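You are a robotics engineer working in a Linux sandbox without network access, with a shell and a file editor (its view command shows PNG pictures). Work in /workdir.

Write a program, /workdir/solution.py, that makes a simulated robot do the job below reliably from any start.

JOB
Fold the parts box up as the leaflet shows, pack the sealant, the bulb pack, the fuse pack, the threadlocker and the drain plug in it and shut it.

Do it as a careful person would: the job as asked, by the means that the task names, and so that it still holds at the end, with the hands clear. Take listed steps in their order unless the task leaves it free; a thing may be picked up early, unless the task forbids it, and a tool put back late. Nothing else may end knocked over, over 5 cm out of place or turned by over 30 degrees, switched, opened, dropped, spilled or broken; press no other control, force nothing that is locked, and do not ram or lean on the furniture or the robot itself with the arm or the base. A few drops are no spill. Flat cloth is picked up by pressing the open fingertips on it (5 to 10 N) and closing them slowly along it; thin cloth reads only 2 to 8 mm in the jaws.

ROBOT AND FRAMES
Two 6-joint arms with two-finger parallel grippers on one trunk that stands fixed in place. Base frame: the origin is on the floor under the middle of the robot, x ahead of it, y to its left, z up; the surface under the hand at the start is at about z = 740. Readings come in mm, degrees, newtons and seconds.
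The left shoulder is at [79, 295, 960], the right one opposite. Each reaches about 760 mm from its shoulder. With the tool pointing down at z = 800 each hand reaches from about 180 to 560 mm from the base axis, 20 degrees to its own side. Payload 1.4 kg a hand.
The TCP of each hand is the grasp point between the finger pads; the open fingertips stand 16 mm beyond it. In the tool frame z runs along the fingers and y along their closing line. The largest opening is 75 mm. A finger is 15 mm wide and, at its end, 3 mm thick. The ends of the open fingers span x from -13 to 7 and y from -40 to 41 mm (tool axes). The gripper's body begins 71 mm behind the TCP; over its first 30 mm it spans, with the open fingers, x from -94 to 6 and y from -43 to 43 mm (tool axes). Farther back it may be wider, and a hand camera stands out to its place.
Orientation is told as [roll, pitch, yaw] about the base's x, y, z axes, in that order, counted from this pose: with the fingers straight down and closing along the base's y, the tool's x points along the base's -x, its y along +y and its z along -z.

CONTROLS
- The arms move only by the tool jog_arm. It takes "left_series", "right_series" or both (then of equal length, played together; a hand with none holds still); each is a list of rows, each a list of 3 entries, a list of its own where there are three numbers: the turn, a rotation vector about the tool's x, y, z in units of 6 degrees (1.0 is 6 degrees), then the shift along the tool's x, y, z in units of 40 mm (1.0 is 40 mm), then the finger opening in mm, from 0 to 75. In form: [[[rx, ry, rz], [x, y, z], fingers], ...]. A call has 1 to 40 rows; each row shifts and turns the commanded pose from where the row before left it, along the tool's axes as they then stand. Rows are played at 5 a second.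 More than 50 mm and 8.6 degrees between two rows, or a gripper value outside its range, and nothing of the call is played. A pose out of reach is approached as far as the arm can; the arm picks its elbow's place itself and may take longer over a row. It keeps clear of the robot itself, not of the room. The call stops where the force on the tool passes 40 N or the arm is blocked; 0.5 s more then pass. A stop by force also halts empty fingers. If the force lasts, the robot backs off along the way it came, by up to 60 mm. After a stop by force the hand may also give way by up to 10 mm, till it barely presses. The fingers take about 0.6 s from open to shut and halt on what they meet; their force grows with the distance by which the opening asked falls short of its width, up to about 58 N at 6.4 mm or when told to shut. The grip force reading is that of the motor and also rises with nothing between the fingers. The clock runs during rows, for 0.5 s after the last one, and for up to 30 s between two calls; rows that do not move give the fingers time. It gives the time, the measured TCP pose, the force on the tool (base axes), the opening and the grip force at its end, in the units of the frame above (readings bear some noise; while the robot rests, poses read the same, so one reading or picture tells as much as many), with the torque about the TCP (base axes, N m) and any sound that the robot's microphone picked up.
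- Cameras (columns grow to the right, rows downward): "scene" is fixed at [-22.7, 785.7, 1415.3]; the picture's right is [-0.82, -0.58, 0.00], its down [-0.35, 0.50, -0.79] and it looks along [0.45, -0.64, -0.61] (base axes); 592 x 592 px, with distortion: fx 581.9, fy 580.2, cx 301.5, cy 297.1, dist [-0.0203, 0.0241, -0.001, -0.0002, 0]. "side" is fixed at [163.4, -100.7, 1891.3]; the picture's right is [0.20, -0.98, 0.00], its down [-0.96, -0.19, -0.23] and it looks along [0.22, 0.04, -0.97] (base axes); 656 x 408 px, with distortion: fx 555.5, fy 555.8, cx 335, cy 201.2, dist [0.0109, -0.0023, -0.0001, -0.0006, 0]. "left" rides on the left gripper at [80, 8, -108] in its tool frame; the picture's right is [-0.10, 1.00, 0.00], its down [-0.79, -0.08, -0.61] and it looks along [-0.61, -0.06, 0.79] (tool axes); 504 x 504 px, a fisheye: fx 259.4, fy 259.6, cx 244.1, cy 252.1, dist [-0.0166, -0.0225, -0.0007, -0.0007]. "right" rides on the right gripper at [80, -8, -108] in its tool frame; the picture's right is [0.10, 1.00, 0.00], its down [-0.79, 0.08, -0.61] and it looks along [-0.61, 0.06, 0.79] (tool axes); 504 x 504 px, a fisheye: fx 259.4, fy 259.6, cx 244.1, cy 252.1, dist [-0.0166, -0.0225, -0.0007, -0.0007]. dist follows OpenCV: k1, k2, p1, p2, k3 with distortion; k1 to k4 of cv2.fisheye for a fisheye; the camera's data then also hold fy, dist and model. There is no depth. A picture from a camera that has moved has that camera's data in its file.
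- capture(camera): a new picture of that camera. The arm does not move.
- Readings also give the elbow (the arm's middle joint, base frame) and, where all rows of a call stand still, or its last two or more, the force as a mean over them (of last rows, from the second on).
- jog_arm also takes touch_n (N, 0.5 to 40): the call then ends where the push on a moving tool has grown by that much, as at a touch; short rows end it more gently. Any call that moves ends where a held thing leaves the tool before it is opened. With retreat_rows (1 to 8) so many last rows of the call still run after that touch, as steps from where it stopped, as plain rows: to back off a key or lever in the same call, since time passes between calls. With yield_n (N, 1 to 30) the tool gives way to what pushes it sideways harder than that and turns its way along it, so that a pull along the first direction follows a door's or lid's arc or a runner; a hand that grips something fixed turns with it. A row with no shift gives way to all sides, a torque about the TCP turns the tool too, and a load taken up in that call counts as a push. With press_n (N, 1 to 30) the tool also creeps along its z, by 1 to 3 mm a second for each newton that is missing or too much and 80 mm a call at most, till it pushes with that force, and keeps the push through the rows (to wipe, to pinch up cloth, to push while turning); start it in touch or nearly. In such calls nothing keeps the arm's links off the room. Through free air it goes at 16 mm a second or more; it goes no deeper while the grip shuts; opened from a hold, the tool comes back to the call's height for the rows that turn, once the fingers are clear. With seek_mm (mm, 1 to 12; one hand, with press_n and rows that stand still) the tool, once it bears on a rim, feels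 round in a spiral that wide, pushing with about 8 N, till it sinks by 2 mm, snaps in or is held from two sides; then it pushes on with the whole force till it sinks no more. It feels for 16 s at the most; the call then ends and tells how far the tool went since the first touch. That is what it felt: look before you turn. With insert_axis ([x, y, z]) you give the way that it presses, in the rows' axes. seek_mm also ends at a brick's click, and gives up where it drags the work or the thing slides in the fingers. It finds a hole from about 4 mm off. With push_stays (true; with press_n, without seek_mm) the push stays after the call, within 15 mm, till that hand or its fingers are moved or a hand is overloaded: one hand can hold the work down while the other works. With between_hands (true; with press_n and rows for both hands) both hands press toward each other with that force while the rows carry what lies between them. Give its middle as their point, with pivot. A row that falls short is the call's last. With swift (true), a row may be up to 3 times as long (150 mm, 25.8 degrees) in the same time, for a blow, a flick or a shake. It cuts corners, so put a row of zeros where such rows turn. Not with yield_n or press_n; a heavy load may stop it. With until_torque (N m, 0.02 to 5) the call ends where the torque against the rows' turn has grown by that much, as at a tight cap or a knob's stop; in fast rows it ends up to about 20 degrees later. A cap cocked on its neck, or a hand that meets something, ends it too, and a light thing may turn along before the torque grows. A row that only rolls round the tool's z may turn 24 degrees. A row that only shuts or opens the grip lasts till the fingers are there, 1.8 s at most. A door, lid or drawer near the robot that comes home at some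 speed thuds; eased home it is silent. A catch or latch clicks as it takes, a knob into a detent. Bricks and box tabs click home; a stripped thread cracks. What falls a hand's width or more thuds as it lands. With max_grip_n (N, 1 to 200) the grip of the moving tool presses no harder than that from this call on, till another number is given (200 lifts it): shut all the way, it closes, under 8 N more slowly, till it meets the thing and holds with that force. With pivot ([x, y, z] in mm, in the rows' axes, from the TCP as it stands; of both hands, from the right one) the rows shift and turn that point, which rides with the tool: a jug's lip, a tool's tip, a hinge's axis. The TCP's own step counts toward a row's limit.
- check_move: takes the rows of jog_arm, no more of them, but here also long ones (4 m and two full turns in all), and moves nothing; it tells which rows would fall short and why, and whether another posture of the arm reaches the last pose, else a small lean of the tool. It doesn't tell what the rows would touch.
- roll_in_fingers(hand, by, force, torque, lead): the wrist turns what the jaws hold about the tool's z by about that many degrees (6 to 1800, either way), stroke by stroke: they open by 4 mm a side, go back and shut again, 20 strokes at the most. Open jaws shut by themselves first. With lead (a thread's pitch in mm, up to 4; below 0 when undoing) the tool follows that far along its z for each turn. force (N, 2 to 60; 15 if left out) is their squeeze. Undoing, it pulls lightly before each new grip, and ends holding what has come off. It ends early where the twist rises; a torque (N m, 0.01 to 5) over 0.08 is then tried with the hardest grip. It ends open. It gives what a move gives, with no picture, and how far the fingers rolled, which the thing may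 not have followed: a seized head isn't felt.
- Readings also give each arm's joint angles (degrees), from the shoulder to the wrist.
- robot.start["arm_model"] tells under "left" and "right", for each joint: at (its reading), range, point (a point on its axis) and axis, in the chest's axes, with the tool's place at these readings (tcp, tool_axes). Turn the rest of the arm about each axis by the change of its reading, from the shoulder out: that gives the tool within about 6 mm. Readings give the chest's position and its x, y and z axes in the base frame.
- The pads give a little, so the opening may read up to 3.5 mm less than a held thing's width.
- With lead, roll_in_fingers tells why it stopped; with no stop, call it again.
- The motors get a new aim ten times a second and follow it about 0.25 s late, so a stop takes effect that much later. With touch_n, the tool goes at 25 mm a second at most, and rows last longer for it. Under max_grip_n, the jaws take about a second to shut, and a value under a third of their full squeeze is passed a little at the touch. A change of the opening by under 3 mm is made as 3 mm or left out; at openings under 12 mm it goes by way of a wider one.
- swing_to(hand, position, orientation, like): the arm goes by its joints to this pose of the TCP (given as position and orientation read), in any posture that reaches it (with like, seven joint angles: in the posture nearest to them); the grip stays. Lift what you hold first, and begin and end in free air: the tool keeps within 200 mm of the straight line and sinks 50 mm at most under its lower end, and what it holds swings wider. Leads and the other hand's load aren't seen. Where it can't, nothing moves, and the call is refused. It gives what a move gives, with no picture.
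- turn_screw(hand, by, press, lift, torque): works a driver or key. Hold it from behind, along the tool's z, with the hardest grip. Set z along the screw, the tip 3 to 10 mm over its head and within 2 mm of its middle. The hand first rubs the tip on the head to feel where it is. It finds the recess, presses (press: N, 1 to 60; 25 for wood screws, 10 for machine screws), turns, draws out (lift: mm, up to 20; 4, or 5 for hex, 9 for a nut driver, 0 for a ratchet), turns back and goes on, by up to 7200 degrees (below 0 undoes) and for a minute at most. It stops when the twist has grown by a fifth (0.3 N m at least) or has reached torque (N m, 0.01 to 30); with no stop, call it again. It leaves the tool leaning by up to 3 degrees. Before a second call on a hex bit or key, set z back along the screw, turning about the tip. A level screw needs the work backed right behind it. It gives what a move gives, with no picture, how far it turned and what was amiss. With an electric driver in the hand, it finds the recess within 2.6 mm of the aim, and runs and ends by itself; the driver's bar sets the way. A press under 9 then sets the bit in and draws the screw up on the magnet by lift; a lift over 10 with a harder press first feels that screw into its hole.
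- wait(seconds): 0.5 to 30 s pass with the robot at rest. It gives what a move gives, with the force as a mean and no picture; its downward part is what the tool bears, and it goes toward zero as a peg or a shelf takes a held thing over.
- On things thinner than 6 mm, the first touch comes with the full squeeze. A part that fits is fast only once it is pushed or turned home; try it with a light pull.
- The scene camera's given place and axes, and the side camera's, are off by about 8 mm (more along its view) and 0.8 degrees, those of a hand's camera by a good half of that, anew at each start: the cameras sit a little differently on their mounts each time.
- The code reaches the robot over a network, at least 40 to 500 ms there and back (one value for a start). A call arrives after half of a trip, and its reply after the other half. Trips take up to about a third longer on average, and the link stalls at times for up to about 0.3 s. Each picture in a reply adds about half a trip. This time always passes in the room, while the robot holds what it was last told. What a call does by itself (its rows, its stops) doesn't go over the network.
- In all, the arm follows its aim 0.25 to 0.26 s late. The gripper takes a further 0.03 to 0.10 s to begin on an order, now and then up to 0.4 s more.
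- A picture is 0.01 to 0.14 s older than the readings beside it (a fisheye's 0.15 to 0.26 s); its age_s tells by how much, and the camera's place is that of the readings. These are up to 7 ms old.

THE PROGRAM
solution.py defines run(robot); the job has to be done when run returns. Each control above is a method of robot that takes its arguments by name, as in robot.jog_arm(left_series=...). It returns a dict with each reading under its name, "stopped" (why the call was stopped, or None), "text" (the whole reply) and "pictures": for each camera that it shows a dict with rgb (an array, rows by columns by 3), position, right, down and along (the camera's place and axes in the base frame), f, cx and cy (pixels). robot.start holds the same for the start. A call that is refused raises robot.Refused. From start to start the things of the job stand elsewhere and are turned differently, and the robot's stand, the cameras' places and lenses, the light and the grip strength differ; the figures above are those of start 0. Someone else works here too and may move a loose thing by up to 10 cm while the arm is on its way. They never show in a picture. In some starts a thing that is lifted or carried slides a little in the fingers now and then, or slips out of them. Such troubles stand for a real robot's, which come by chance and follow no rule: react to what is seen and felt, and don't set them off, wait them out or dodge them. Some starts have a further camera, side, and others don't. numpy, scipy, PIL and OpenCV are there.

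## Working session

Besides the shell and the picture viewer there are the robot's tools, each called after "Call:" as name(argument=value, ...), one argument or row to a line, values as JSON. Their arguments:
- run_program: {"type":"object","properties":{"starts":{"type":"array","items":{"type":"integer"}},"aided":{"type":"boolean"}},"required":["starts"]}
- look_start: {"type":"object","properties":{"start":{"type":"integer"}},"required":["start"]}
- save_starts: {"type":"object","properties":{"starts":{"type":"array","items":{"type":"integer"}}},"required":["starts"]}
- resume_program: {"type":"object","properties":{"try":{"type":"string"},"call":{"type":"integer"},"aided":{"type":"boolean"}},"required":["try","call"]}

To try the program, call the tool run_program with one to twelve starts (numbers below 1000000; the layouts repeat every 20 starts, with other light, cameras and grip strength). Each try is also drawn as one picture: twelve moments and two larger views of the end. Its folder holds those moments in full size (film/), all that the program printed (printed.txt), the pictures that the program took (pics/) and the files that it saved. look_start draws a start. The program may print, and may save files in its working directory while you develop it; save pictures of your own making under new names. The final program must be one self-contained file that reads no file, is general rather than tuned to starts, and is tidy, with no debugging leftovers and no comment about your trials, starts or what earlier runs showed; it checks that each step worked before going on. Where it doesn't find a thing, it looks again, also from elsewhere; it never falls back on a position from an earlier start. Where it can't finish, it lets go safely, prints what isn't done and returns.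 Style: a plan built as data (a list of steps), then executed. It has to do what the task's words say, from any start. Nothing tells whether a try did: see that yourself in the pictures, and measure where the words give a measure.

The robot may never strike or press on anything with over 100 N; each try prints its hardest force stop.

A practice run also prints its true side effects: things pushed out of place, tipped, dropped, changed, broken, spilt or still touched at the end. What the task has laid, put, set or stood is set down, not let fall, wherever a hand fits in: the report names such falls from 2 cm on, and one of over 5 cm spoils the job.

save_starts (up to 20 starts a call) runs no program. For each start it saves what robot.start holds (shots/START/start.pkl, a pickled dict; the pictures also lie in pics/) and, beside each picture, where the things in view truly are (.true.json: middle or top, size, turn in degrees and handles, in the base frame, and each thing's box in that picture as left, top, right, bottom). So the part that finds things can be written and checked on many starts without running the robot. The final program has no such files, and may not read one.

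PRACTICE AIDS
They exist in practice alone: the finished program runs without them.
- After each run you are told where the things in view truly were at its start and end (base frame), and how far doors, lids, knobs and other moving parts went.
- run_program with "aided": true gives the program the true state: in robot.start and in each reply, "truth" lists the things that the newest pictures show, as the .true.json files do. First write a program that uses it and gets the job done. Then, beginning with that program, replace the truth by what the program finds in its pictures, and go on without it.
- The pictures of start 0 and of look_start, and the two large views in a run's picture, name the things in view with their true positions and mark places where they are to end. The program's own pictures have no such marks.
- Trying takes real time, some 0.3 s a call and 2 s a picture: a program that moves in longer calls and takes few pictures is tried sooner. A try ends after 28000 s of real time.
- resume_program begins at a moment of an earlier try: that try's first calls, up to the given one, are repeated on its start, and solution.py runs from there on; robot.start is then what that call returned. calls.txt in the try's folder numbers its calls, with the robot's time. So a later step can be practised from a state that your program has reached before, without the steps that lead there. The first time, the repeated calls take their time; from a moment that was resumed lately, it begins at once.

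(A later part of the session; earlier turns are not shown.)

```bash
cd /workdir && cat src/p6_fold.py
```

```text
# ---------------------------------------------------------------- folding

HEEL = vec(7, 0, 16)                                    # what touches first when the hand leans to its camera's side
SPOTS = {"front": [("inner wall", -165), ("front wall", -110), ("floor", -20)],
         "back": [("flap", 308), ("lid", 240), ("far wing", 228), ("lid", 170)]}


class Folder:
    """The hand movements that fold the box. Poses are told in the box's frame."""

    def __init__(self, bench):
        self.bench, self.box, self.hands = bench, bench.box, bench.hands
        names = ("left", "right") if self.box.mirrored else ("right", "left")
        self.front, self.back = (bench.arms[name] for name in names)
        self.arms = {"front": self.front, "back": self.back}
        self.stations = self.choose_stations()
        self.station = self.stations["far"]

    def way(self, pose, opening=None, force=(0, 0, 0), at=fingertip()):
        flip = vec(1, -1, 1) if self.box.mirrored else 1
        return Way(self.box.tool_pose(pose), opening, self.box.pose[:3, :3] @ np.asarray(force, float), at * flip)

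    def raise_hand(self, arm, height=70):
        """Takes off any force, then lifts the fingertips straight up to that height."""
        rise = TABLE + height - apply(arm.aim, fingertip())[2]
        self.bench.move(arm, Way(arm.aim), Way(shifted(arm.aim, Z * max(0, rise))), step=20)

    # ---- bringing the blank to where both hands can work at it

    def choose_stations(self):
        """Where the box is to lie for work on its far and its near side. They differ only where the stand is close."""
        def station(x):
            return (MIRROR if self.box.mirrored else np.eye(4)) @ frame(None, (x, -38, TABLE))

        outline, usual = np.c_[RIM_POINT, np.zeros(len(RIM_POINT))], np.clip(self.bench.table_edge + 102, 374, 390)
        far = next((x for x in np.arange(usual, 330, -2) if self.bench.gap_to_fixtures(carried(outline, station(x))) > 17), 330)
        return {"far": station(far), "near": station(min(usual, far + 28))}

    def astray(self):
        """How far the floor's rim or the lid's lies off its place at the station; sideways it counts half."""
        ends = [(0, -80, 0), (0, 200, 0)]
        return (abs(apply(self.box.pose, ends) - apply(self.station, ends)) * (1, 0.5, 0)).max()

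    def at_station(self):
        return self.astray() < (8 if norm(self.stations["far"] - self.stations["near"]) else 15)

    def pressing(self, arm, spot, z, force=0, opening=24):
        x, y, pitch, turned = spot
        yaw = (90 - turned) * (1 if arm is self.front else -1)
        return self.way(hand_pose((x, y, z), yaw, pitch, at=HEEL), opening, (0, 0, -force), HEEL)

    def spot_to_slide(self, role):
        """Where a hand can press on flat card and reach all the way to the station."""
        arm, frames = self.arms[role], panel_frames(self.box.angles)

        def ease(spot):
            low, high = (self.pressing(arm, spot, z).pose for z in (2, 70))
            poses = [move @ pose for move in (np.eye(4), self.station @ inverse(self.box.pose)) for pose in (low, high)]
            body = arm.balls_at(arm.reach(shifted(low, 12 * Z))[0], 60)[:HAND_BALL_COUNT]
            return min(8, self.box.gap(body) - 3, *(self.bench.leeway(arm, pose, 60) for pose in poses))

        return max(((x, y, pitch, turned) for name, y in SPOTS[role] if apply(frames[name], (0, y, 0))[2] < 4
                    for x in (0, -45, 45, 108) if inside_outline(vec(x, y)[None], PANELS[name].outline)[0]
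                    for pitch in (15, 30, 45) for turned in (0, 25, 50, 75, -25)), key=ease)

    def slide_to_station(self, press=13):
        """Both hands press on the card and slide it over the table. The soft arms catch up as the press eases."""
        spots = {arm: self.spot_to_slide(role) for role, arm in self.arms.items()}
        for arm, spot in spots.items():
            self.bench.travel(arm, self.pressing(arm, spot, 70, opening=60))
        for heights, step in (([(10, 0)], 20), ([(2, 0), (2, press)], 4)):
            self.hands.move({arm: [self.pressing(arm, spot, *height, None) for height in heights]
                             for arm, spot in spots.items()}, step=step)
        shift, yaw = (self.station - self.box.pose)[:3, 3], heading(self.station @ inverse(self.box.pose))
        shares, paths = np.linspace(0, 1, int(max(norm(shift) / 7, abs(yaw) / 1.5)) + 2), {}
        for arm in spots:
            poses = [shifted(about(self.box.pose[:3, 3], Z, yaw * share) @ arm.aim, shift * share) for share in shares]
            force = press * (0.35 * unit((poses[1] - poses[0])[:3, 3]) - Z)
            easing = [Way(poses[-1], None, force * share, HEEL) for share in np.linspace(0.9, 0.2, 8)]
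            paths[arm] = [Way(pose, None, force, HEEL) for pose in poses] + easing
        before = [apply(arm.pose, HEEL) * (1, 1, 0) for arm in spots]
        self.hands.move(paths, step=20, still=1)
        after = [apply(arm.pose, HEEL) * (1, 1, 0) for arm in spots]
        yaw = math.degrees(math.asin(np.cross(unit(before[1] - before[0]), unit(after[1] - after[0]))[2]))
        self.box.pose = shifted(about(before[0], Z, yaw) @ self.box.pose, after[0] - before[0])
        for arm in spots:
            arm.aim = shifted(arm.pose, 3 * Z)
        self.hands.move({arm: [Way(arm.aim), Way(shifted(arm.aim, 68 * Z))] for arm in spots}, step=20)
        self.bench.measure(self.front)

    def lead_to_station(self):
        """One hand takes the box by its finished front wall and leads it over the table."""
        self.bench.go_to(self.back, *PARKED)
        self.grip_front(self.front)
        self.box.pose = self.station
        self.hands.track(self.front, [self.gripping_front(28, 0, 2)], step=6, rotation=2)
        self.ungrip_front(self.front)
        self.bench.measure(self.front)

    # ---- holding the box for the other hand

    def press_card(self, arm, x, y, pitch=40):
        """Presses the card on the table with the fingertips."""
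        def at_height(z, force=0):
            return self.pressing(arm, (x, y, pitch, 0), z, force)

        self.bench.approach(arm, lambda: at_height(75))
        self.bench.move(arm, at_height(12), step=20)
        self.bench.move(arm, at_height(2), at_height(2, 22), step=4)

    def gripping_front(self, z, opening, force=0):
        return self.way(hand_pose((30, -78, z), 0, 10), opening, (0, 0, -force))

    def grip_front(self, arm):
        """Grips the front wall, so that the box can neither slide nor tip."""
        self.bench.approach(arm, lambda: self.gripping_front(90, 32))
        self.bench.move(arm, self.gripping_front(28, 32), step=12)
        self.bench.move(arm, self.gripping_front(28, 0), still=4, max_grip_n=35)
        self.bench.move(arm, self.gripping_front(28, 0, 10))

    def ungrip_front(self, arm):
        self.bench.move(arm, self.gripping_front(28, 0), self.gripping_front(28, 32), max_grip_n=200)
        self.bench.move(arm, self.gripping_front(90, 32), step=15, still=2)

    def on_front(self, y, z, force=0):
        at = fingertip(1, 14)
        return self.way(hand_pose((40, y, z), 0, 0, 55, at), 14, (0, 0, -force), at)

    def press_front(self, arm):
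        """Presses on the front wall's top, with the hand leaning out of the lid's way."""
        self.bench.approach(arm, lambda: self.on_front(-95, 95))
        self.bench.move(arm, self.on_front(-78, 63), step=12)
        self.bench.move(arm, self.on_front(-77.5, 55), self.on_front(-77.5, 55, 18), step=4)

    def free_front(self, arm):
        self.bench.move(arm, self.on_front(-77, 56), self.on_front(-85, 62), self.on_front(-135, 66), step=10)

    # ---- single panels

    def break_crease(self, arm, name, along, yaw, pitch=0, angle=45, press=27, inward=0.14):
        """Lifts a flat panel: one fingertip presses behind the crease, the other takes its edge, and the hand rolls."""
        panel = PANELS[name]
        out, axis = panel.outward, fold_axis(name)
        behind = 16 if name == "inner wall" else 9      # the wall top is too narrow to press on
        span = panel.length + behind
        inner = -np.sign(rz(yaw)[:, 1] @ out)
        point = panel.hinge + abs(axis) * along - behind * out + Z * (CARD / 2 - 1)

        def rolled(by, opening, height=0, force=0, command=None):
            at = fingertip(inner, opening) + vec(6 * (pitch > 0), 0, 0)
            pose = about(point, axis, by - 3.5) @ hand_pose(point, yaw, pitch, at=at)
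            return self.way(shifted(pose, Z * height), opening if command is None else command, -force * (Z + inward * out), at)

        wide, tight = min(75, span + 7), span - 3
        self.bench.approach(arm, lambda: rolled(6, wide, 35))
        self.bench.move(arm, rolled(6, wide, 9), step=20)
        self.bench.move(arm, rolled(4, wide), rolled(0, wide, force=press), step=4)
        self.bench.move(arm, rolled(0, tight, force=press, command=0), still=4, max_grip_n=17)
        rolls = [*np.arange(0.5, 5, 0.5), *np.arange(6, angle + 1, 3)]  # slowly while the outer finger leaves the table
        self.bench.move(arm, *(rolled(by, tight, force=press, command=0) for by in rolls), step=12)
        self.bench.move(arm, rolled(angle, tight, force=press, command=wide), rolled(angle, wide), rolled(angle - 10, wide, 50),
                        step=15, still=2, max_grip_n=200)

    def fold_over(self, arm, name, along, yaw, pitch, peak, press, dwell, roll=0, opening=56, look_from=16):
        """Takes a raised panel by its edge, folds it over as far as `peak` and keeps it pressed there."""
        panel, start = PANELS[name], min(88, self.box.angles[name])
        out, axis, length, radius = panel.outward, fold_axis(name), panel.length, 35
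        hinge = panel.hinge + abs(axis) * along
        at = fingertip(np.sign(rz(yaw)[:, 1] @ out), opening) + 6 * X

        def tip(u, z, push=0, toward=90):
            c, s = cos_sin(toward)
            return self.way(hand_pose(hinge + u * out + z * Z, yaw, pitch, roll, at), opening, push * (c * Z - s * out), at)

        def behind(angle, push=0, gap=1.4):
            (c, s), lever = cos_sin(angle), np.interp(angle, (120, 150), (radius, max(radius, length - 14)))
            return tip(lever * c + gap * s, lever * s - gap * c, push, min(160, 1.25 * angle - 22.5))

        def felt():
            spot = apply(inverse(self.box.pose) @ arm.pose, tip(0, 0).at) - hinge
            return math.degrees(math.atan2(spot[2], spot @ out)) % 360

        def resistance(angle):
            return 5 * min(1, (angle - start + 5) / 55)

        def at_edge(angle):
            c, s = cos_sin(angle)
            below = np.interp(angle, (start, start + 30), (depth, 9))
            return tip(length * c - 9 * max(0, 1 - angle / 70), length * s - below, resistance(angle))

        edge = length * vec(*cos_sin(start))
        depth = min(edge[1] - 4, length - radius)
        self.bench.approach(arm, lambda: tip(edge[0] + 10, edge[1] + 35))
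        self.bench.move(arm, tip(edge[0] + 10, edge[1] - depth), step=15)
        self.bench.move(arm, *map(at_edge, np.arange(start, 94, 8)))
        ways = [behind(angle, resistance(angle)) for angle in (104, 120, 136) if angle <= peak]
        trim = self.hands.track(arm, ways, within=4, step=5)
        if peak > 136:
            self.bench.move(arm, *(behind(136 + (peak - 136) * share, 5 + (press - 5) * share)._replace(trim=trim * (1 - share))
                                   for share in (0.3, 0.6, 1)), step=4, still=2)
            for more in (4, 8):
                if felt() < peak - 1:
                    self.bench.move(arm, behind(peak, press + more), still=2)
        self.hands.robot.wait(seconds=dwell)
        self.bench.move(arm, *(behind(angle, gap=4) for angle in np.arange(peak - 10, 85, -12)),
                        tip(16, radius), tip(16, length + 25), tip(look_from, length + 30), step=14, still=2)

    def fold_ear(self, arm, side, end, peak, dwell, pitch=0):
        """Grips an ear of a standing side and turns it in about its crease, as far as `peak`."""
        s, e = {"far": 1, "near": -1}[side], {"back": 1, "front": -1}[end]
        wall = side + " side"
        hinge = vec(101.5 * s, 78.2 * e, 35)
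        grip = hand_pose(hinge + Y * e * (39 + 5 * s), -90 * s * e, pitch)
        rest = self.box.angles[f"{side} {end} ear"]

        def turned(angle, opening, height=0, lean=88, first=-90):
            """Up to the angle `first` the fingers only push the ear, and the hand does not turn with it."""
            pose = about(hinge, Z, s * e * angle) @ grip
            pose = about(apply(pose, fingertip()), Z, s * e * max(0, first - angle)) @ pose
            return self.way(shifted(about(PANELS[wall].hinge, fold_axis(wall), lean - 90) @ pose, Z * height), opening)

        def ease(first):
            return min(8, *(self.bench.leeway(arm, turned(angle, 0, first=first).pose, 50) for angle in (rest, first)))

        first = max(np.arange(rest, rest + 70, 3), key=ease)
        wide, lean = min(75, 30 + first - rest), self.box.angles[wall]
        self.bench.approach(arm, lambda: turned(rest, wide, 55, lean, first))
        self.bench.move(arm, turned(rest, wide, 0, lean, first), step=15)
        self.bench.move(arm, *(turned(rest + (first - rest) * share, wide * (1 - share) + 13 * share, first=first)
                               for share in (0.25, 0.5, 0.75, 1)))
        self.bench.move(arm, turned(first, 0), still=4, max_grip_n=25)
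        self.bench.move(arm, *(turned(angle, 0) for angle in np.linspace(first, peak, 20)[1:]),
                        step=10, rotation=8, still=5 * dwell)
        self.bench.move(arm, *(turned(angle, 0) for angle in np.linspace(peak, 86, 9)[1:]), turned(86, 0, lean=95),
                        step=10, rotation=8.2)
        self.bench.move(arm, turned(86, 26, lean=95), still=1, max_grip_n=200)
        self.bench.move(arm, turned(86, 26, 55, 95), step=20, still=2)

    # ---- the double front wall

    @staticmethod
    def on_inner_wall(wall, curl, along):
        """A point on the inner wall's outer face, `along` from its crease."""
        return apply(panel_frames(FLAT | {"front wall": wall, "inner wall": curl})["inner wall"], (0, -141.3 - along, 0))

    def raise_front(self, arm, x=-5, pitch=30):
        """Scoops under the inner wall's edge, grips it, curls it over and raises the front wall with it."""
        def scoop(point, force=(0, 0, 0)):
            at = fingertip(-1, 32) + 6 * X
            return self.way(about(point, X, 45) @ hand_pose(point + x * X, 0, pitch, 0, at), 32, force, at)

        def held(wall, curl, opening=0, drawn=0, force=(0, 0, 0)):
            point = self.on_inner_wall(wall, curl, 22 + drawn) + x * X
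            pose = hand_pose(point, 0, pitch, 0, fingertip(-1, CARD) + 6 * X)
            return self.way(about(point, X, 90 - wall - curl) @ pose, opening, force)

        self.bench.approach(arm, lambda: scoop(vec(0, -206, 40)))
        edge = self.on_inner_wall(self.box.angles["front wall"], self.box.angles["inner wall"], 50.9)
        self.bench.move(arm, scoop(vec(0, -206, 14)), step=15)
        self.bench.move(arm, scoop(vec(0, -206, 6)), scoop(vec(0, edge[1] + 12, 6)),
                        scoop(self.on_inner_wall(8, 37, 22), (0, 2, 2)), held(8, 37, 13), step=5)
        self.bench.move(arm, held(8, 37), still=4, max_grip_n=40)
        path = [held(8 + 82 * share, 37 + 3 * share, force=(0, 2 + 2 * share, -2.5)) for share in np.linspace(0, 1, 16)[1:]]
        self.bench.move(arm, *path, step=10, rotation=7.5, still=1)
        self.hands.track(arm, path[-1:], within=4, still=10)
        self.bench.move(arm, held(70, 34), held(52, 26), step=10, rotation=7.5)
        self.bench.move(arm, held(52, 26, 22), held(52, 26, 22, 55), step=15, max_grip_n=200, still=2)

    def break_wall_top(self, arm, x=-5, pitch=30):
        """Grips the inner wall and the narrow wall top together and bends them about the front wall's upper crease."""
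        def held(wall, facing, opening=0, drawn=0):
            crease = apply(panel_frames(FLAT | {"front wall": wall})["front wall"], PANELS["wall top"].hinge + x * X)
            pose = hand_pose(crease + (drawn - 1) * Z, 0, pitch, 0, HEEL)
            return self.way(about(crease, X, 90 - facing) @ pose, opening, at=HEEL)

        rest = np.cumsum([self.box.angles["front wall"], self.box.angles["inner wall"]])
        self.bench.approach(arm, lambda: held(*rest, 24, 80))
        self.bench.move(arm, held(*rest, 24, 15), step=15)
        self.hands.track(arm, [held(*rest, 24)], within=1.5, times=2)
        self.bench.move(arm, held(*rest), still=4, max_grip_n=200)
        self.bench.move(arm, *(held(*angles) for angles in np.linspace(rest, (90, 135), 9)[1:]), rotation=7.5, still=3)
        self.bench.move(arm, held(70, 100), held(52, 75), step=10, rotation=7.5)
        self.bench.move(arm, held(52, 75, 24), held(52, 75, 24, 80), step=15, still=2)

    def roll_front(self, arm, along=32):
        """One fingertip turns the inner wall down over the ears; then both fingers squeeze it home."""
        def prongs(point, roll, opening, force=(0, 0)):
            at = fingertip(1, opening)
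            return self.way(hand_pose(point, 0, 0, roll, at), opening, (0, *force), at)

        def pushing(facing):
            wall = np.interp(facing, (first, max(160, first + 50)), (rest, 91))
            roll, inward, down = (np.interp(facing, (140, 160, 180, 215, 245), values) for values in (
                (45, 42, 28, 5, 0), (3, 5, 5, 4, 2), (1, 2, 3, 4, 3)))
            point = self.on_inner_wall(wall, facing - wall, along + np.interp(facing, (200, 245), (0, 6)))
            outside = -83.5 - 48 * cos_sin(wall)[0] - 20 * (facing < 135)
            return prongs(point, roll, min(75, (point[1] - outside) / cos_sin(roll)[0]), (inward, -down))

        rest = self.box.angles["front wall"]
        first = rest + self.box.angles["inner wall"]
        touch = self.on_inner_wall(rest, first - rest, along)
        self.bench.approach(arm, lambda: prongs(touch + vec(0, -45, 25), 45, 50))
        self.bench.move(arm, prongs(touch + vec(0, -14, 2), 45, 50), step=15)
        self.hands.track(arm, map(pushing, np.arange(245, first + 5, -17)[::-1]), step=6, times=2, within=4)
        self.bench.move(arm, prongs((0, -55, 20), 0, 36, (-1, -3)), prongs((0, -52, 12), -3, 38, (0, -3)),
                        prongs((0, -51, 5), -5, 40, (0, -5)), step=4, still=1)
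        self.hook_tabs(arm)

    def hook_tabs(self, arm):
        """Squeezes the inner wall upright at its foot, then rolls the hand, which shears the tabs down into their slots."""
        def squeezing(roll, opening, down, height=7, command=0):
            at = fingertip(-1, opening)
            pose = about(vec(0, -83, 53), X, min(0, roll + 5)) @ hand_pose((0, -83, height), 0, 0, max(roll, -5), at)
            return self.way(pose, command, (0, 0, -down), at)

        self.bench.move(arm, squeezing(-5, 26, 3), still=4, max_grip_n=25)
        self.bench.move(arm, squeezing(-5, 16, 2), still=4, max_grip_n=200)
        self.bench.move(arm, squeezing(-3, 10, 4, 9), still=1, max_grip_n=12)
        for roll in (-10, -15, -20):
            self.bench.move(arm, squeezing(roll, 10 - 0.6 * (roll + 5), 7, 9), rotation=3, still=1)
        self.bench.move(arm, squeezing(-20, 25, 0, 11, 34), squeezing(0, 15, 0, 14, 50), max_grip_n=200)
        self.bench.move(arm, squeezing(0, 15, 0, 118, 50), step=20, still=2)

    def press_tabs(self, arm, press=24):
        """Presses on the wall's top, in the middle and then over each tab, until both have clicked home."""
        def on_top(x, z, force=0):
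            return self.way(hand_pose((x, -78, z), 90), 20, (0, 0, -force))

        self.bench.approach(arm, lambda: on_top(0, 85))
        for x in (0, 55, -55):
            self.bench.move(arm, on_top(x, 85), on_top(x, 60), step=10)
            self.bench.move(arm, on_top(x, 55), on_top(x, 55, press), step=4, still=2)
            self.bench.move(arm, on_top(x, 55), on_top(x, 110), step=12, still=2)
            if self.hands.heard.count("click") >= 2:
                break

    # ---- the lid

    @staticmethod
    def on_lid(name, along, depth, wall, lid, flap=0, x=0):
        """A point of the lid or the flap at these angles: `along` from its crease and `depth` from its outer face."""
        angles = FLAT | {"back wall": wall, "lid": lid, "flap": flap}
        return apply(panel_frames(angles)[name], (x, PANELS[name].hinge[1] + along, depth))

    def lift_lid(self, arm, wall=55, pitch=35):
        """Grips the flap and lifts the lid and the back wall with it."""
        rest = self.box.angles["flap"]

        def held(angle, flap, opening=0, drawn=0):
            point = self.on_lid("flap", 24 + drawn, CARD / 2, angle, 0, flap)
            return self.way(about(point, X, angle + flap - 90) @ hand_pose(point, 0, pitch), opening)

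        self.bench.approach(arm, lambda: held(0, rest, 30, 50))
        self.bench.move(arm, held(0, rest, 30), step=12)
        self.bench.move(arm, held(0, rest), still=4, max_grip_n=25)
        self.bench.move(arm, *(held(angle, min(rest, 138 - angle)) for angle in np.linspace(0, wall, 12)[1:]), step=14, still=10)
        self.bench.move(arm, *(held(angle, min(rest, 138 - angle)) for angle in np.linspace(wall, 18, 5)[1:]), step=20)
        self.bench.move(arm, held(18, rest, 36), held(18, rest, 36, 55), step=15, max_grip_n=200, still=2)

    def pushing_lid(self, wall, lid, along=132, gap=0, force=0, pitch=10, x=0):
        point = self.on_lid("lid", along, -gap, wall, lid, x=x)
        roll = np.interp(wall + lid, (90, 170), (-52, -40))
        c, s = cos_sin(wall + lid)
        return self.way(about(point, X, roll) @ hand_pose(point, 0, pitch), 14, force * vec(0, -s, c))

    def raise_back(self, arm):
        """Reaches under the lifted lid, pushes the back wall upright, bends the lid a little and eases off again."""
        self.bench.travel(arm, self.pushing_lid(14, 0, 205))
        self.bench.move(arm, self.pushing_lid(5, 0, 185), self.pushing_lid(5, 0), step=12)
        self.bench.move(arm, *(self.pushing_lid(wall, 0, 132, 4, 1.5) for wall in np.linspace(10, 90, 12)), step=14)
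        self.bench.move(arm, *(self.pushing_lid(91, lid, 132, 3, 1.5) for lid in np.linspace(0, 25, 5)[1:]), step=14, still=10)
        self.bench.move(arm, self.pushing_lid(90, 10, 132, 5), *(self.pushing_lid(wall, 10, 132, 15) for wall in (80, 65, 50, 38)),
                        step=15, still=2)

    def on_top_of_lid(self, lid, reach, roll, opening, force=0, gap=0, wall=88):
        """One fingertip on the lid, `reach` from its front edge."""
        at = fingertip(1, opening)
        point = self.on_lid("lid", PANELS["lid"].length - reach, -gap, wall, lid, x=-15)
        return self.way(hand_pose(point, 0, 18, roll, at), opening, (0, 0, -force), at)

    def on_corner(self, lid, flap, reach, force=(5, -1), low=27, wall=88):
        """One fingertip on the lid, `reach` from its front edge, and the other on the flap."""
        upper = self.on_lid("lid", PANELS["lid"].length - reach, 0, wall, lid)
        line = upper - self.on_lid("flap", low, 0, wall, lid, flap)
        way = self.on_top_of_lid(lid, reach, math.degrees(math.atan2(line[2], line[1])), norm(line), wall=wall)
        return way._replace(force=self.box.pose[:3, :3] @ (0, *force))

    def shut_lid(self, arm):
        """Pushes the lid over, bends the flap in with the other finger and tucks it behind the front wall."""
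        start, bent = self.box.angles["back wall"], min(40, self.box.angles["lid"])
        self.bench.travel(arm, self.pushing_lid(start - 3, self.box.angles["lid"], 132, 22))
        self.bench.move(arm, *(self.pushing_lid(wall, bent, 122, 4, 1, 14, -10) for wall in np.linspace(start, 90, 6)), step=14)
        self.bench.move(arm, *(self.pushing_lid(90, lid, 122, 3, 1, 18, -15) for lid in np.linspace(bent, 44, 6)[1:]), step=14)
        trim = self.hands.track(arm, [self.on_top_of_lid(50, 34, -44, 60), self.on_top_of_lid(50, 38, -22, 60),
                                      self.on_corner(50, 68, 40, (0, 0), 30), self.on_corner(52, 88, 42, (3, -1), 29),
                                      self.on_corner(56, 106, 46)], within=3, step=5)
        for flap in (106, 116, 126):
            trim = self.hands.track(arm, [self.on_corner(64, flap, 54)], within=3, trim=trim, step=5)
            tuck = [self.on_corner(71, flap, 64), self.on_corner(78, flap - 3, 70)]
            self.hands.track(arm, tuck, within=3, times=2, trim=trim, step=5)
            if arm.miss(tuck[-1]) < 8:
                break
        else:
            raise Trouble("the flap does not go in behind the front wall")
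        self.hands.track(arm, [self.on_top_of_lid(lid, 70, -18, 75, 2) for lid in (79, 86)],
                         within=4, times=2, trim=trim, step=5, rotation=4)
        self.bench.move(arm, self.on_top_of_lid(86, 70, -18, 75, gap=25), self.on_seam(120), step=10, still=2)

    def on_seam(self, z, force=0):
        """One fingertip over the front wall's top and the other over the lid."""
        at = fingertip(-1, 22) + 6 * X
        return self.way(hand_pose((-15, -76.5, z), 0, 25, 0, at), 22, (0, 0, -force), at)

    def press_lid(self, arm):
        """Presses the lid down flush with the front wall, then leaves it to itself for a while."""
        self.bench.approach(arm, lambda: self.on_seam(120))
        self.bench.move(arm, self.on_seam(80), step=12)
        for force in (10, 18, 26):
            self.bench.move(arm, self.on_seam(56, 3), self.on_seam(56, force), step=4, still=2)
            if apply(arm.pose, HEEL)[2] < TABLE + 59:
                break
        self.bench.move(arm, self.on_seam(56), self.on_seam(130), step=10)
        self.hands.robot.wait(seconds=8)
```

```bash
cd /workdir && cat src/p4_motion.py src/p45_calib.py
```

```text
# ---------------------------------------------------------------- moving the arms

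# A waypoint: the true pose, the opening, the force to put on the work at the tool's point `at`,
# and a set-off of the joints on top of that.
Way = namedtuple("Way", "pose opening force at trim", defaults=(None, (0, 0, 0), fingertip(), 0))
ROW_LIMIT = (48, 8.3)
NO_BALLS = np.zeros((0, 4))
FRICTION = vec(0.27, 0.64, 0.64, 0.5, 0.5, 0.35)        # how far each joint trails its command


def read_pose(reply, name):
    roll, pitch, yaw = reply[name + "_orientation"]
    return frame(rz(yaw) @ ry(pitch) @ rx(roll) @ FINGERS_DOWN, reply[name + "_position"])


class Arm:
    """One arm. Its joints are soft, so each command is set off for friction and for the force wanted."""

    def __init__(self, name, reply):
        self.name, self.side = name, SIDE[name]
        self.told_camera = inverse(read_pose(reply, name)) @ camera_pose(reply["pictures"][name])
        self.usual = joints_for(self.side, frame(FINGERS_DOWN, (345, 295 * self.side, 935)))[0]
        self.set_errors(np.zeros(15))
        self.heading = np.zeros(6)                      # which way each joint last went
        self.lean = np.zeros(6)                         # joint set-off that makes the force
        self.opening = 75.0
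        self.load = NO_BALLS                            # balls round what it carries, in the tool frame
        self.note(reply)
        self.sent = read_pose(reply, name)
        self.aim = self.pose

    def set_errors(self, errors):
        """Takes the joints' offsets, the camera's on its mount and the tool's shift in the usual posture."""
        self.errors, self.offsets, self.camera = errors, errors[:6], self.told_camera @ small_move(errors[6:12])
        self.root = errors[12:] + (forward(self.side, self.usual) - forward(self.side, self.usual + self.offsets))[:3, 3]

    def note(self, reply):
        self.read = joints_for(self.side, read_pose(reply, self.name))[0]
        self.force = np.array(reply[self.name + "_contact_force"])
        self.width = reply[self.name + "_grip_width"]

    def pose_at(self, q):
        return shifted(forward(self.side, q), self.root)

    def balls_at(self, q, opening):
        return arm_balls(self.side, q, opening) + (*self.root, 0)

    @property
    def pose(self):
        return self.pose_at(self.read + self.offsets)

    def balls(self):
        return self.balls_at(self.read + self.offsets, self.width)

    def room_at_chest(self, q):
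        """How far the arm stays from where the robot, going by its own readings, would stop it."""
        balls = arm_balls(self.side, q - self.offsets, 0)[FINGER_BALL_COUNT:]
        return min(gap_to_block(balls[:9], *CHEST_PLATE) - 30, gap_to_block(balls[9:], *CHEST_PLATE) - 18)

    def reach(self, pose):
        """The true joint angles for a pose, and how far they stay from their ends."""
        return joints_for(self.side, shifted(pose, -self.root))

    def miss(self, way):
        return norm(apply(self.pose, way.at) - apply(way.pose, way.at))

    def joints(self, pose):
        q, margin = self.reach(pose)
        if margin < 0.5:
            raise Trouble(f"the {self.name} arm does not reach {np.round(pose[:3, 3])}")
        return q

    def commands(self, ways, step, rotation):
        """The poses and openings to command along the waypoints; the arm's aim moves on to the last one."""
        aim, lean, opening, heading, last = self.aim, self.lean, self.opening, self.heading, self.sent
        previous, commands = self.reach(aim)[0] + lean, []
        for way in ways:
            torque = jacobian(self.side, self.joints(way.pose), way.at).T @ np.asarray(way.force, float)
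            new_lean = np.degrees(torque / JOINT_STIFFNESS) + way.trim
            new_opening = opening if way.opening is None else min(75, way.opening)
            if new_opening > opening and opening == self.opening < self.width - 4:
                opening = max(new_opening, self.width)  # out of a grip the fingers open at once
            count = max(steps_between(aim, way.pose, step, rotation), math.ceil(abs(new_lean - lean).max() / 2.5))
            for k, pose in enumerate(between(aim, way.pose, count, way.at), 1):
                q = self.joints(pose) + lean + (new_lean - lean) * k / count
                heading = np.clip(heading + (q - previous) / 0.15, -1, 1)
                previous = q
                command = np.clip(q - self.offsets + heading * FRICTION, *(JOINT_RANGE + (1, -1)).T)
                command[2] = max(command[2], ELBOW_BEND + 12)
                target = forward(self.side, command)
                fingers = float(opening + (new_opening - opening) * k / count)
                commands += [(part, fingers) for part in between(last, target, steps_between(last, target, *ROW_LIMIT))]
                last = target
            aim, lean, opening = way.pose, new_lean, new_opening
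        self.aim, self.lean, self.opening, self.heading = aim, lean, opening, heading
        return commands or [(last, float(opening))]

    def way_back(self, pose, fingers):
        return [(part, float(fingers)) for part in between(self.sent, pose, steps_between(self.sent, pose, 20, 4))]

    def row(self, pose, fingers):
        move, self.sent = inverse(self.sent) @ pose, pose
        return [(turn_of(move[:3, :3]) / 6).tolist(), (move[:3, 3] / 40).tolist(), fingers]


class Hands:
    """Both arms and the link to the robot."""

    def __init__(self, robot):
        self.robot = robot
        self.arms = {name: Arm(name, robot.start) for name in SIDE}
        self.heard = ""

    def other(self, arm):
        return self.arms["left" if arm.name == "right" else "right"]

    def note(self, reply):
        for arm in self.arms.values():
            arm.note(reply)
        self.heard += str(reply.get("heard") or "")

    def play(self, queues, **options):
        """Plays up to 40 commands an arm. Gives why it was cut short, if it was."""
        series = {arm.name + "_series": [arm.row(*command) for command in queue] for arm, queue in queues.items()}
        try:
            reply = self.robot.jog_arm(**series, **options)
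            short = next((str(reply[key]) for key in reply if "out of reach" in key), None)
        except self.robot.Refused as refusal:
            reply, short = self.robot.wait(seconds=0.5), str(refusal)
        self.note(reply)
        if reply["stopped"]:                            # the robot now aims both arms at where they are
            pressing = {arm: arm.sent for arm in self.arms.values() if arm not in queues and arm.lean.any()}
            for arm in self.arms.values():
                arm.sent = read_pose(reply, arm.name)
            for arm, wanted in pressing.items():
                self.play({arm: arm.way_back(wanted, arm.opening)})
        elif short:
            for arm in queues:
                self.aim_anew(arm, reply)
        return reply["stopped"] or short

    def aim_anew(self, arm, reply):
        """Has the robot aim an arm at where it is, so that the next rows start from a known pose."""
        arm.sent = read_pose(reply, arm.name)
        with suppress(self.robot.Refused):
            self.robot.swing_to(hand=arm.name, position=reply[arm.name + "_position"],
                                orientation=reply[arm.name + "_orientation"])

    def move(self, paths, step=8.0, rotation=5.0, still=0, **options):
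        """Takes each arm along its waypoints, `step` mm a row, then stands for `still` rows."""
        queues = {arm: arm.commands(ways, step, rotation) for arm, ways in paths.items()}
        while any(queues.values()):
            count = max(map(len, queues.values())) + still
            queues, still = {arm: queue + queue[-1:] * (count - len(queue)) for arm, queue in queues.items()}, 0
            why = self.play({arm: queue[:40] for arm, queue in queues.items()}, **options)
            row = re.search(r"row (\d+)", why or "")
            if not why:
                queues = {arm: queue[40:] for arm, queue in queues.items()}
            elif "left the tool" in why and row and not any(len(arm.load) for arm in queues):
                done = int(row[1])
                queues = {arm: arm.way_back(*queue[done - 1]) + queue[done:] for arm, queue in queues.items()}
            else:
                for arm in queues:
                    arm.aim, arm.lean, arm.heading = arm.pose, np.zeros(6), np.zeros(6)
                raise Trouble(f"a move was cut short: {why}")

    def track(self, arm, ways, within=2.5, times=3, trim=0, **options):
        """Goes from waypoint to waypoint and works off what the arm falls short of each; gives the set-off reached."""
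        for way in ways:
            for _ in range(times):
                self.move({arm: [way._replace(trim=trim)]}, **options)
                trim = trim + 0.8 * (arm.joints(way.pose) - arm.read - arm.offsets)
                if arm.miss(way) < within:
                    break
        return trim




# ---------------------------------------------------------------- where the hands truly are

Shot = namedtuple("Shot", "arm picture postures")
ERROR_SPREAD = vec(0.5, 0.35, 0.6, 2.2, 1.8, 2.8, 4, 4, 5, 0.3, 0.3, 0.3, 1.3, 1.3, 1.3)
SHOT_SPREAD = vec(0.8, 0.8, 0.8, 0.25, 0.25, 0.25)


def view_of(shot):
    hand = shot.arm.pose_at(shot.postures[shot.arm][0] + shot.arm.offsets)
    balls = [arm.balls_at(read + arm.offsets, width) for arm, (read, width) in shot.postures.items()]
    return View(shot.picture, hand @ shot.arm.camera, np.vstack([*balls, carried(shot.arm.load, hand)]))


def high_views(shots):
    return [view for view in map(view_of, shots) if view.eye[2] > TABLE + 270]


def sighting(shot, box, leeway, reaches):
    """Where a shot has the box, told in the camera's frame, and the weight to give that. None if it is unclear."""
    view = view_of(shot)
    fit = fit_box(box, view, {"pose": leeway}, reaches)
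    if fit.found < 25 or fit.share < 0.7:
        return None
    lever = np.eye(6)
    lever[:3, 3:] = np.radians(np.cross(np.eye(3), fit.box.pose[:3, 3] - view.eye)).T
    scatter = fit.scatter + lever @ np.diag(SHOT_SPREAD ** 2) @ lever.T
    return shot, inverse(view.pose) @ fit.box.pose, np.linalg.inv(np.linalg.cholesky(scatter))


def calibrate(arms, shots, box):
    """Finds the arms' errors and the box's place that make all shots agree. Gives the shots that do agree."""
    first = box.pose

    def misses(values):
        box.pose = small_move(vec(*values[:2], 0, 0, 0, values[2]), first[:3, 3]) @ first
        for arm, errors in zip(arms, np.split(values[3:], len(arms))):
            arm.set_errors(errors * ERROR_SPREAD)
        seen = [(shot.arm.pose_at(shot.postures[shot.arm][0] + shot.arm.offsets) @ shot.arm.camera @ pose, weight)
                for shot, pose, weight in sightings]
        return [weight @ vec(*(T - box.pose)[:3, 3], *turn_of(T[:3, :3] @ box.pose[:3, :3].T)) for T, weight in seen]

    values = np.concatenate([np.zeros(3)] + [arm.errors / ERROR_SPREAD for arm in arms])
    for leeway, reaches in (((25, 25, 20, 3, 3, 5), (40, 28, 18, 12, 8, 5, 3)), ((12, 12, 12, 2, 2, 2), (12, 8, 5, 3))):
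        sightings = list(filter(None, (sighting(shot, box, leeway, reaches) for shot in shots)))
        values = least_squares(lambda v: np.concatenate([v[:3] / 100, v[3:], *misses(v)]), values,
                               loss="soft_l1", f_scale=2, max_nfev=20).x
        left_over = misses(values)
    return [shot for (shot, _, _), miss in zip(sightings, left_over) if norm(miss) < 6]
```

```bash
cd /workdir && cat src/p7_pack.py; cat dev/dj.py dev/mk.py
```

```text
# ---------------------------------------------------------------- moving the things

# Each thing's place on the box's floor: x, y and the way its length points.
SLOTS = {"sealant": (-13, 54, 0), "bulb pack": (6, -21, 90), "fuse pack": (-49, -20, 0),
         "threadlocker": (55, 5, 90), "drain plug": (-46, 19, 90)}
WORK_ROOM = corners_of((-190, -310, 0), (190, 430, 0))  # what the hands need round the box, in its frame
PAD = vec(-1, 0, 8)
USUAL_PITCH = 18
Carry = namedtuple("Carry", "arm pitch roll pick place")


class Packer:
    """Picks the things up and sets them down, out of the way or in the box."""

    def __init__(self, bench, station):
        self.bench, self.box, self.things, self.station = bench, bench.box, bench.things, station

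    def slot(self, name):
        x, y, yaw = SLOTS[name]
        return self.box.tool_pose(frame(rz(yaw), (x, y, CARD)))

    def in_box(self, pose):
        return self.box.locked and (abs(apply(inverse(self.box.pose), pose[:3, 3])[:2]) < (99, 78)).all()

    def above(self, pose):
        """How high a thing is lifted from there."""
        return 76 if self.in_box(pose) else 34

    def over(self, arm, hand, pose):
        """The hand's pose for a last look at a thing before it goes down to it."""
        return shifted(hand, max(self.above(pose) + 15, TABLE + 125 - (hand @ arm.camera)[2, 3]) * Z)

    def opening(self, name, pose):
        return KINDS[name].width + (9 if self.in_box(pose) else 24)

    # ---- choosing how to hold a thing

    def grip(self, arm, name, pose, pitch, roll):
        """The hand's pose on a thing, from the side that leaves it the most room, and how much that is."""
        kind, opening, idle = KINDS[name], self.opening(name, pose), self.bench.hands.other(arm)
        parked = idle.balls_at(idle.joints(looking(idle, *PARKED)), 14)
        c, s = cos_sin(pitch)
        height = 3.5 + 8 * c + 7 * abs(s) + abs(cos_sin(roll)[1]) * opening / 2

        def ease(hand):
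            least = min(self.bench.leeway(arm, each, opening) for each in (hand, self.over(arm, hand, pose)))
            if least < -20:
                return least
            balls = arm.balls_at(arm.reach(hand)[0], opening)
            gap = min(self.box.gap(balls[:HAND_BALL_COUNT]), self.bench.gap_to_things(balls[:HAND_BALL_COUNT], name))
            return min(least, gap + 6, gap_to_balls(balls, parked) - 25)

        yaws = range(0, 360, 180 if kind.length > kind.width else 30)
        return max(((ease(hand), hand) for hand in (pose @ hand_pose(height * Z, yaw, pitch, roll, PAD) for yaw in yaws)),
                   key=lambda grip: grip[0])

    def picks(self, name):
        """All ways to pick a thing up: what each costs, the room it leaves, and the beginning of a carry."""
        picks = []
        for arm in self.bench.arms.values():
            for pitch in range(-30, 55, 6):
                for roll in (0, -8, 8):
                    ease, hand = self.grip(arm, name, self.things[name], pitch, roll)
                    cost = abs(pitch - USUAL_PITCH) / 12 + abs(roll) / 2 + (arm.side * hand[1, 3] < 0)
                    picks.append((cost, ease, Carry(arm, pitch, roll, hand, None)))
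        return [pick for pick in picks if pick[1] > 0]

    def best_carry(self, name, picks, goal):
        """The best of the picks with which the thing can also be set down at the goal, or None."""
        best, chosen = -np.inf, None
        for cost, ease, carry in sorted(picks, key=lambda pick: pick[0]):
            if min(8, ease) - cost > best:
                there, hand = self.grip(carry.arm, name, goal, carry.pitch, carry.roll)
                if there > 0 and min(8, ease, there) - cost > best:
                    best, chosen = min(8, ease, there) - cost, carry._replace(place=hand)
        return chosen

    def gap_to_work(self, name, pose):
        """How far a thing lies from where the blank is, will be slid and will be folded."""
        blank = apply(self.box.pose, RIM_POINT * 1.06)
        hull = cv2.convexHull(np.float32(np.vstack([blank, apply(self.station, WORK_ROOM)])[:, :2]))
        corners = apply(pose, corners_of(*thing_block(name, pose)[:2]))
        return min(-cv2.pointPolygonTest(hull, tuple(corner[:2]), True) for corner in corners)

    def balls_of(self, name, pose):
        low, high, _ = thing_block(name, pose)
        ends = [vec(max(0, high[0] - 11), y, 0) for y in (11 - high[1], high[1] - 11)]
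        return carried(np.vstack([beads(end * (-1, 1, 1) + 11 * Z, end + 11 * Z, 5, 11) for end in ends]), pose)

    def parking_places(self, name):
        """Free places off the work, handy to pick from, the nearest first."""
        here = self.things[name][:3, 3]
        points = [vec(x, y * side, TABLE) for x in range(int(max(290, self.bench.table_edge + 65)), 570, 15)
                  for y in range(340, 506, 15) for side in (1, -1)]
        for point in sorted(points, key=lambda point: norm(point - here)):
            arm = self.bench.arms["left" if point[1] > 0 else "right"]
            for yaw in (0, 25 * arm.side):
                pose = frame(rz(yaw), point)
                balls = self.balls_of(name, pose)
                if (self.gap_to_work(name, pose) > 8 and self.bench.gap_to_things(balls, name) > 26
                        and self.bench.gap_to_fixtures(balls) > 40 and self.grip(arm, name, pose, USUAL_PITCH, 0)[0] > 6):
                    yield pose

    # ---- doing it

    def look_for(self, arm, name):
        """Finds a thing again: from where the hand is, from higher up, and then from all round."""
        bench, here = self.bench, self.things[name][:3, 3]
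        near = Grid(here[:2] - 150, here[:2] + 150, 2.5)
        views = [view_of(bench.shoot(arm))]
        if bench.spot(name, views, near):
            return
        bench.go_to(arm, np.clip(here[0] - 30, 300, 420), np.clip(here[1] * arm.side, 60, 460), 190, 0, 25, 0)
        views.append(view_of(bench.shoot(arm)))
        if not (bench.spot(name, views[1:], near) or bench.spot(name, high_views(bench.tour(SECOND_TOUR)), FAR_TABLE)):
            raise Trouble(f"the {name} is not to be seen")

    def go_over(self, arm, name, hand):
        """Brings the hand over the thing and looks. Gives how the thing lies off the place where it was thought to be."""
        known = self.things[name]
        self.bench.go_to(self.bench.hands.other(arm), *PARKED)
        over = self.over(arm, hand, known)
        self.bench.travel(arm, Way(over, self.opening(name, known) + 12), still=2)
        self.look_for(arm, name)
        yaw = wrapped(heading(self.things[name]) - heading(known), 180) * (KINDS[name].length > KINDS[name].width)
        self.things[name] = frame(rz(yaw) @ known[:3, :3], self.things[name][:3, 3])
        if norm(over - arm.aim) > 1 or norm(self.things[name] - known) > 12 or abs(yaw) > 12:
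            return None
        return self.things[name] @ inverse(known) @ hand

    def lower(self, arm, hand, opening=None):
        """Goes down to a pose in steps, or until the hand meets something. Gives how far above the pose it stays."""
        trim, height = 0, (arm.aim - hand)[2, 3]
        for z in np.linspace(min(60, height - 12), 0, 5):
            trim = self.bench.hands.track(arm, [Way(shifted(hand, z * Z), opening)], times=1, trim=trim)
            if (arm.pose - arm.aim)[2, 3] > 8 and z < 50:
                break
        return (arm.pose - hand)[2, 3]

    @staticmethod
    def holds(arm, name):
        return -9 < arm.width - KINDS[name].width < 4

    def check_grip(self, arm, name):
        if not self.holds(arm, name):
            raise Trouble(f"the {name} is not rightly in the fingers")

    def carry(self, name, carry, goal):
        """Takes the thing to the goal. Tells whether it did: it may not have been where it was thought to be."""
        bench, arm = self.bench, carry.arm
        pick = self.go_over(arm, name, carry.pick)
        if pick is None:
            return False
        start = self.things[name]
        if self.lower(arm, pick, self.opening(name, start)) > 8:
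            raise Trouble(f"the fingers do not get down beside the {name}")
        bench.move(arm, Way(pick, 0, trim=arm.lean), still=4, max_grip_n=10)
        self.check_grip(arm, name)
        slack = frame(None, (inverse(pick) @ arm.pose)[:3, 3] * (1, 0, 1))
        arm.load = carried(self.balls_of(name, self.things.pop(name)), inverse(pick))
        try:
            bench.move(arm, Way(shifted(pick, self.above(start) * Z)), step=10)
            self.set_down(arm, name, carry.place @ slack, goal)
        except Trouble:
            if len(arm.load) and self.holds(arm, name):
                self.set_down(arm, name, pick @ slack, start)
            raise
        finally:
            where = arm.pose @ inverse(pick @ slack) @ start
            self.things[name] = frame(rz(heading(where)), (*where[:2, 3], TABLE + CARD * self.in_box(where)))
        return True

    def set_down(self, arm, name, hand, goal):
        """Sets down what the hand holds. Over the box it first looks where that lies."""
        bench, known = self.bench, self.box.pose
        bench.travel(arm, Way(shifted(hand, self.above(goal) * Z)), step=25, still=2)
        if self.in_box(goal):
            bench.measure(arm)
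            hand = self.box.pose @ inverse(known) @ hand
            bench.travel(arm, Way(shifted(hand, self.above(goal) * Z)), step=25)
        self.check_grip(arm, name)
        if self.lower(arm, shifted(hand, -Z)) > 30:
            raise Trouble(f"the {name} does not go down to its place")
        self.check_grip(arm, name)
        arm.load = NO_BALLS
        bench.move(arm, Way(arm.aim, self.opening(name, goal), trim=arm.lean), still=2, max_grip_n=200)
        bench.move(arm, Way(shifted(hand, (self.above(goal) + 10) * Z)), step=15, still=2)

    def hooks(self, name, yaws):
        """Ways to put the fingertips behind a thing. A hand that is spun onto its side reaches the farthest."""
        pose, kind = self.things[name], KINDS[name]
        leans = [(pitch, 0) for pitch in (18, 30, 40, 46, 0, -20)] + [(pitch, spin) for pitch in (48, 53, 57) for spin in (80, -80)]
        for yaw, (pitch, spin) in itertools.product(yaws, leans):
            opening = 4 if spin else kind.length / 3
            points = (pose[:3, 3] + rz(yaw) @ vec(far, 0, kind.height - 9) for far in itertools.count(10, 2))
            point = next(point for point in points if gap_to_block(
                beads(point - rz(yaw) @ Y * opening / 2, point + rz(yaw) @ Y * opening / 2, 3, 10), *thing_block(name, pose)) > 0)
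            hand = hand_pose(point, yaw, pitch, at=HEEL)
            yield yaw, Way(about(point, hand[:3, 2], spin) @ hand, opening)

    def draw_nearer(self, name):
        """Draws a thing that can't be gripped where it lies over the table."""
        pose, bench = self.things[name], self.bench
        arm = bench.arms["left" if pose[1, 3] > 0 else "right"]
        handy = vec(420, 380 * arm.side, TABLE)

        def worth(hook, shift):
            poses = (hook.pose, self.over(arm, hook.pose, pose), shifted(hook.pose, shift))
            balls = np.vstack([self.balls_of(name, shifted(pose, shift * share + 8 * Z)) for share in (0.25, 0.5, 0.75, 1)])
            room = min(0, bench.gap_to_things(balls, name) - 10, 3 * bench.gap_to_fixtures(balls) - 30, 6 * self.box.gap(balls) - 20)
            reach = min(6, *(bench.leeway(arm, each, hook.opening) for each in poses))
            return 20 * reach + 3 * room - norm(pose[:3, 3] + shift - handy)

        outward = math.degrees(math.atan2(*(pose[:3, 3] - handy)[1::-1]))
        hook, shift = max(((hook, rz(yaw + aside) @ X * -far) for yaw, hook in self.hooks(name, outward + vec(0, -20, 20, -40, 40))
                           for aside in (0, -15, 15) for far in (50, 100, 150)), key=lambda draw: worth(*draw))
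        hand = self.go_over(arm, name, hook.pose)
        if hand is not None:
            bench.move(arm, Way(shifted(hand, 30 * Z), hook.opening), step=15, still=1)
            bench.move(arm, Way(hand), Way(hand, None, -1.5 * Z, HEEL), step=5)
            bench.move(arm, Way(shifted(hand, shift), None, unit(shift) - Z, HEEL), step=7)
            bench.move(arm, Way(self.over(arm, arm.aim, pose)), step=12, still=2)
            self.things[name] = shifted(self.things[name], shift - 10 * unit(shift))
            self.look_for(arm, name)

    def set_aside(self, name, picks):
        """Brings a thing a step nearer to a handy place."""
        for _, place in zip(range(12 * bool(picks)), self.parking_places(name)):
            if carry := self.best_carry(name, picks, place):
                if self.carry(name, carry, place):
                    self.look_for(carry.arm, name)
                return
        self.draw_nearer(name)

    def in_the_way(self):
        return [name for name, pose in self.things.items() if not self.in_box(pose) and self.gap_to_work(name, pose) < 0]

    def make_room(self):
        """Sets aside what lies in the way of the folding."""
        for _ in range(12):
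            options = [(name, self.picks(name)) for name in self.in_the_way()]
            if options:
                self.set_aside(*max(options, key=lambda option: len(option[1])))

    def pack(self, name):
        for _ in range(6):
            picks = self.picks(name)
            carry = self.best_carry(name, picks, self.slot(name))
            if carry:
                if self.carry(name, carry, self.slot(name)):
                    return self.bench.measure(carry.arm)
            elif not self.in_box(self.things[name]):
                self.set_aside(name, picks)
            else:                                       # it has slipped in where no hand can take it again
                self.look_for(min(self.bench.arms.values(), key=lambda arm: abs(arm.pose[1, 3])), name)
                if self.in_box(self.things[name]):
                    return
        raise Trouble(f"the {name} does not come into the box")


"""development wrapper: logs, truth comparison, resume, dry runs"""
from lib import *
import glob,copy,traceback,time,builtins
import lib
NOTES=[]
def note(*a): NOTES.append(' '.join(str(x) for x in a))
def r1(v): return np.round(v).astype(int).tolist() if np.ndim(v) else int(round(v))
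class Tap2(Tap):
    def __init__(s,r): super().__init__(r);s.truth={};s.fresh={};s.base=0;s.clock=0
    def __getattr__(s,n):
        def f(**k):
            r=getattr(s.r,n)(**k);s.clock=r.get('clock',s.clock)
            q={a:b for a,b in r.items() if a!='text'}
            if n=='capture':
                q['pictures']={c:dict(p,rgb=cv2.imencode('.jpg',p['rgb'],[1,97,cv2.IMWRITE_JPEG_SAMPLING_FACTOR,cv2.IMWRITE_JPEG_SAMPLING_FACTOR_444])[1]) for c,p in r['pictures'].items()}
                s.fresh={t['name']:t for t in r.get('truth',[])};s.truth.update(s.fresh)
            fr=[f'{f.name}:{f.lineno}' for f in traceback.extract_stack() if f.name not in('move','travel','f','play','track','<module>')][-1]
            s.log.append((n,dict(k,at=fr,extra=s.extra() if s.extra else None),q))
            if r.get('heard'): note('   SOUND',s.n,r['heard'])
            if r.get('stopped'): note('   STOP',s.n,fr,r['stopped'][:150])
            return r
        return f
    @property
    def n(s): return s.base+len(s.log)-1
def sees(self,view,states,f=Bench.sees_box):
    tap=self.hands.robot;fits=[];fb=lib.fit_creases
    lib.fit_creases=lambda *a,**k:fits.append(fb(*a,**k)) or fits[-1]
    before=Box(self.box.pose,dict(self.box.angles))
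    spans={n:v for s in states for n,v in s.items() if np.ndim(v)}
    try: ok=f(self,view,states)
    finally: lib.fit_creases=fb
    if len(fits)>1: note('     scores',[r1(edge_score(x.box,view)) for x in fits]);fits.sort(key=lambda x:edge_score(x.box,view))
    F=fits[-1];T=Box(self.box.pose);got=truth_into(T,tap.fresh.values());e=F.box.pose[:2,3]-T.pose[:2,3]
    tap.log[-1][1].update(before=before,spans=spans,states=states,after=F.box,ok=ok)
    bad=[n for n in got if n in spans or abs(got[n]-F.box.angles[n])>5 and abs(F.box.angles[n]-before.angles[n])>3]
    if spans or not ok or bad or norm(e)>3.5:
        note(f"  #{tap.n} {'ok' if ok else 'NO'} {F.found}/{F.share:.2f}",*(['e',r1(e)] if norm(e)>2.5 else []),*[f"{short(n)}{F.box.angles[n]:.0f}"+(f"({got[n]:.0f})" if n in got else '')+(f"~{F.doubt[n]:.0f}" if F.doubt.get(n,0)>3 else '') for n in HINGED if n in spans or n in bad])
    return ok
def spot(self,name,views,grid,f=Bench.spot):
    tap=self.hands.robot;q=[];st=lib.search_thing
    lib.search_thing=lambda *a,**k:q.append(st(*a,**k)) or q[-1]
    try: ok=f(self,name,views,grid)
    finally: lib.search_thing=st
    t=tap.truth.get(name);o=f"  #{tap.n} {name[:4]} {q[0][0]:.2f}"
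    if ok:
        P=self.things[name];o+=f" at {r1(P[:2,3])}"
        if t: o+=f" e{r1(P[:2,3]-apply(frame(rz(t['yaw']),t['centre']),(KINDS[name].grip,0,0))[:2])} {wrapped(heading(P)-t['yaw'],180) if name!='drain plug' else 0:.0f}"
    elif t: o+=f" MISSED {r1(t['centre'])}"
    if len(views)<3 or not ok: note(o)
    return ok
class DJ(Job):
    def attempt(s,step):
        tap=s.bench.hands.robot;i=PLAN.index(step)
        if not isinstance(tap.r,Fake):
            s.bench.hands.robot=None;hold=s.hold;s.hold=[k for k,v in vars(lib).items() if v is hold and k.isupper()][0] if hold else None
            s.states=None;st=pickle.dumps(s);s.bench.hands.robot=tap;s.hold=hold;STATES[tap.n]=(i,st)
        b=s.bench.box
        note(f"[{i}] @{tap.n} t{tap.clock:.0f} {step.title}",*([r1(b.pose[:2,3]),r1(wrapped(heading(b.pose),180))] if b else []))
        ok=super().attempt(step)
        if step.title=='look round' and ok: note('  stand',r1(s.bench.fixtures[0].pose[:2,3]) if s.bench.fixtures[0].pose is not None else None,'edge',s.bench.table_edge,'station',r1(s.folder.station[:2,3]),{n[:4]:r1(p[:2,3]) for n,p in s.bench.things.items()})
        if not ok: note('  FAILED');FAILS.append(i)
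        return ok
STATES={};FAILS=[]
def dev_run(robot,stop=None,resume=None,plan=None,finish=True):
    Bench.sees_box=sees;Bench.spot=spot;tap=Tap2(robot);index=0
    lib.print=lambda *a:note('  !',*a)
    if resume:
        run,call=resume;index,st=pickle.load(open(glob.glob(f'/workdir/runs/{run}')[0]+'/states.pkl','rb'))[call];job=pickle.loads(st);job.bench.hands.robot=tap
        job.hold=getattr(lib,job.hold) if job.hold else None;tap.base=call
    else: job=DJ(tap)
    b=job.bench
    tap.extra=lambda:dict(arms={h:{k:getattr(a,k) for k in('sent','aim','lean','errors','read','width','opening','told_camera')} for h,a in b.arms.items()},box=b.box and Box(b.box.pose.copy(),dict(b.box.angles)),things=dict(b.things))
    left=None
    try:
        left=job.work(PLAN[index:stop]) if plan is None else plan(job)
        if finish: job.finish()
    except Exception: note(traceback.format_exc()[-900:]);print(NOTES[-1])
    finally:
        open('notes.txt','w').write('\n'.join(NOTES)+'\n');pickle.dump((tap.base,tap.log),open('log2.pkl','wb'));pickle.dump(STATES,open('states.pkl','wb'))
        print('fails',FAILS,'left',left and left[0].title,'t',round(tap.clock))
import glob
def source(): return ''.join(open(f).read() for f in sorted(glob.glob('/workdir/src/p*.py')))
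```

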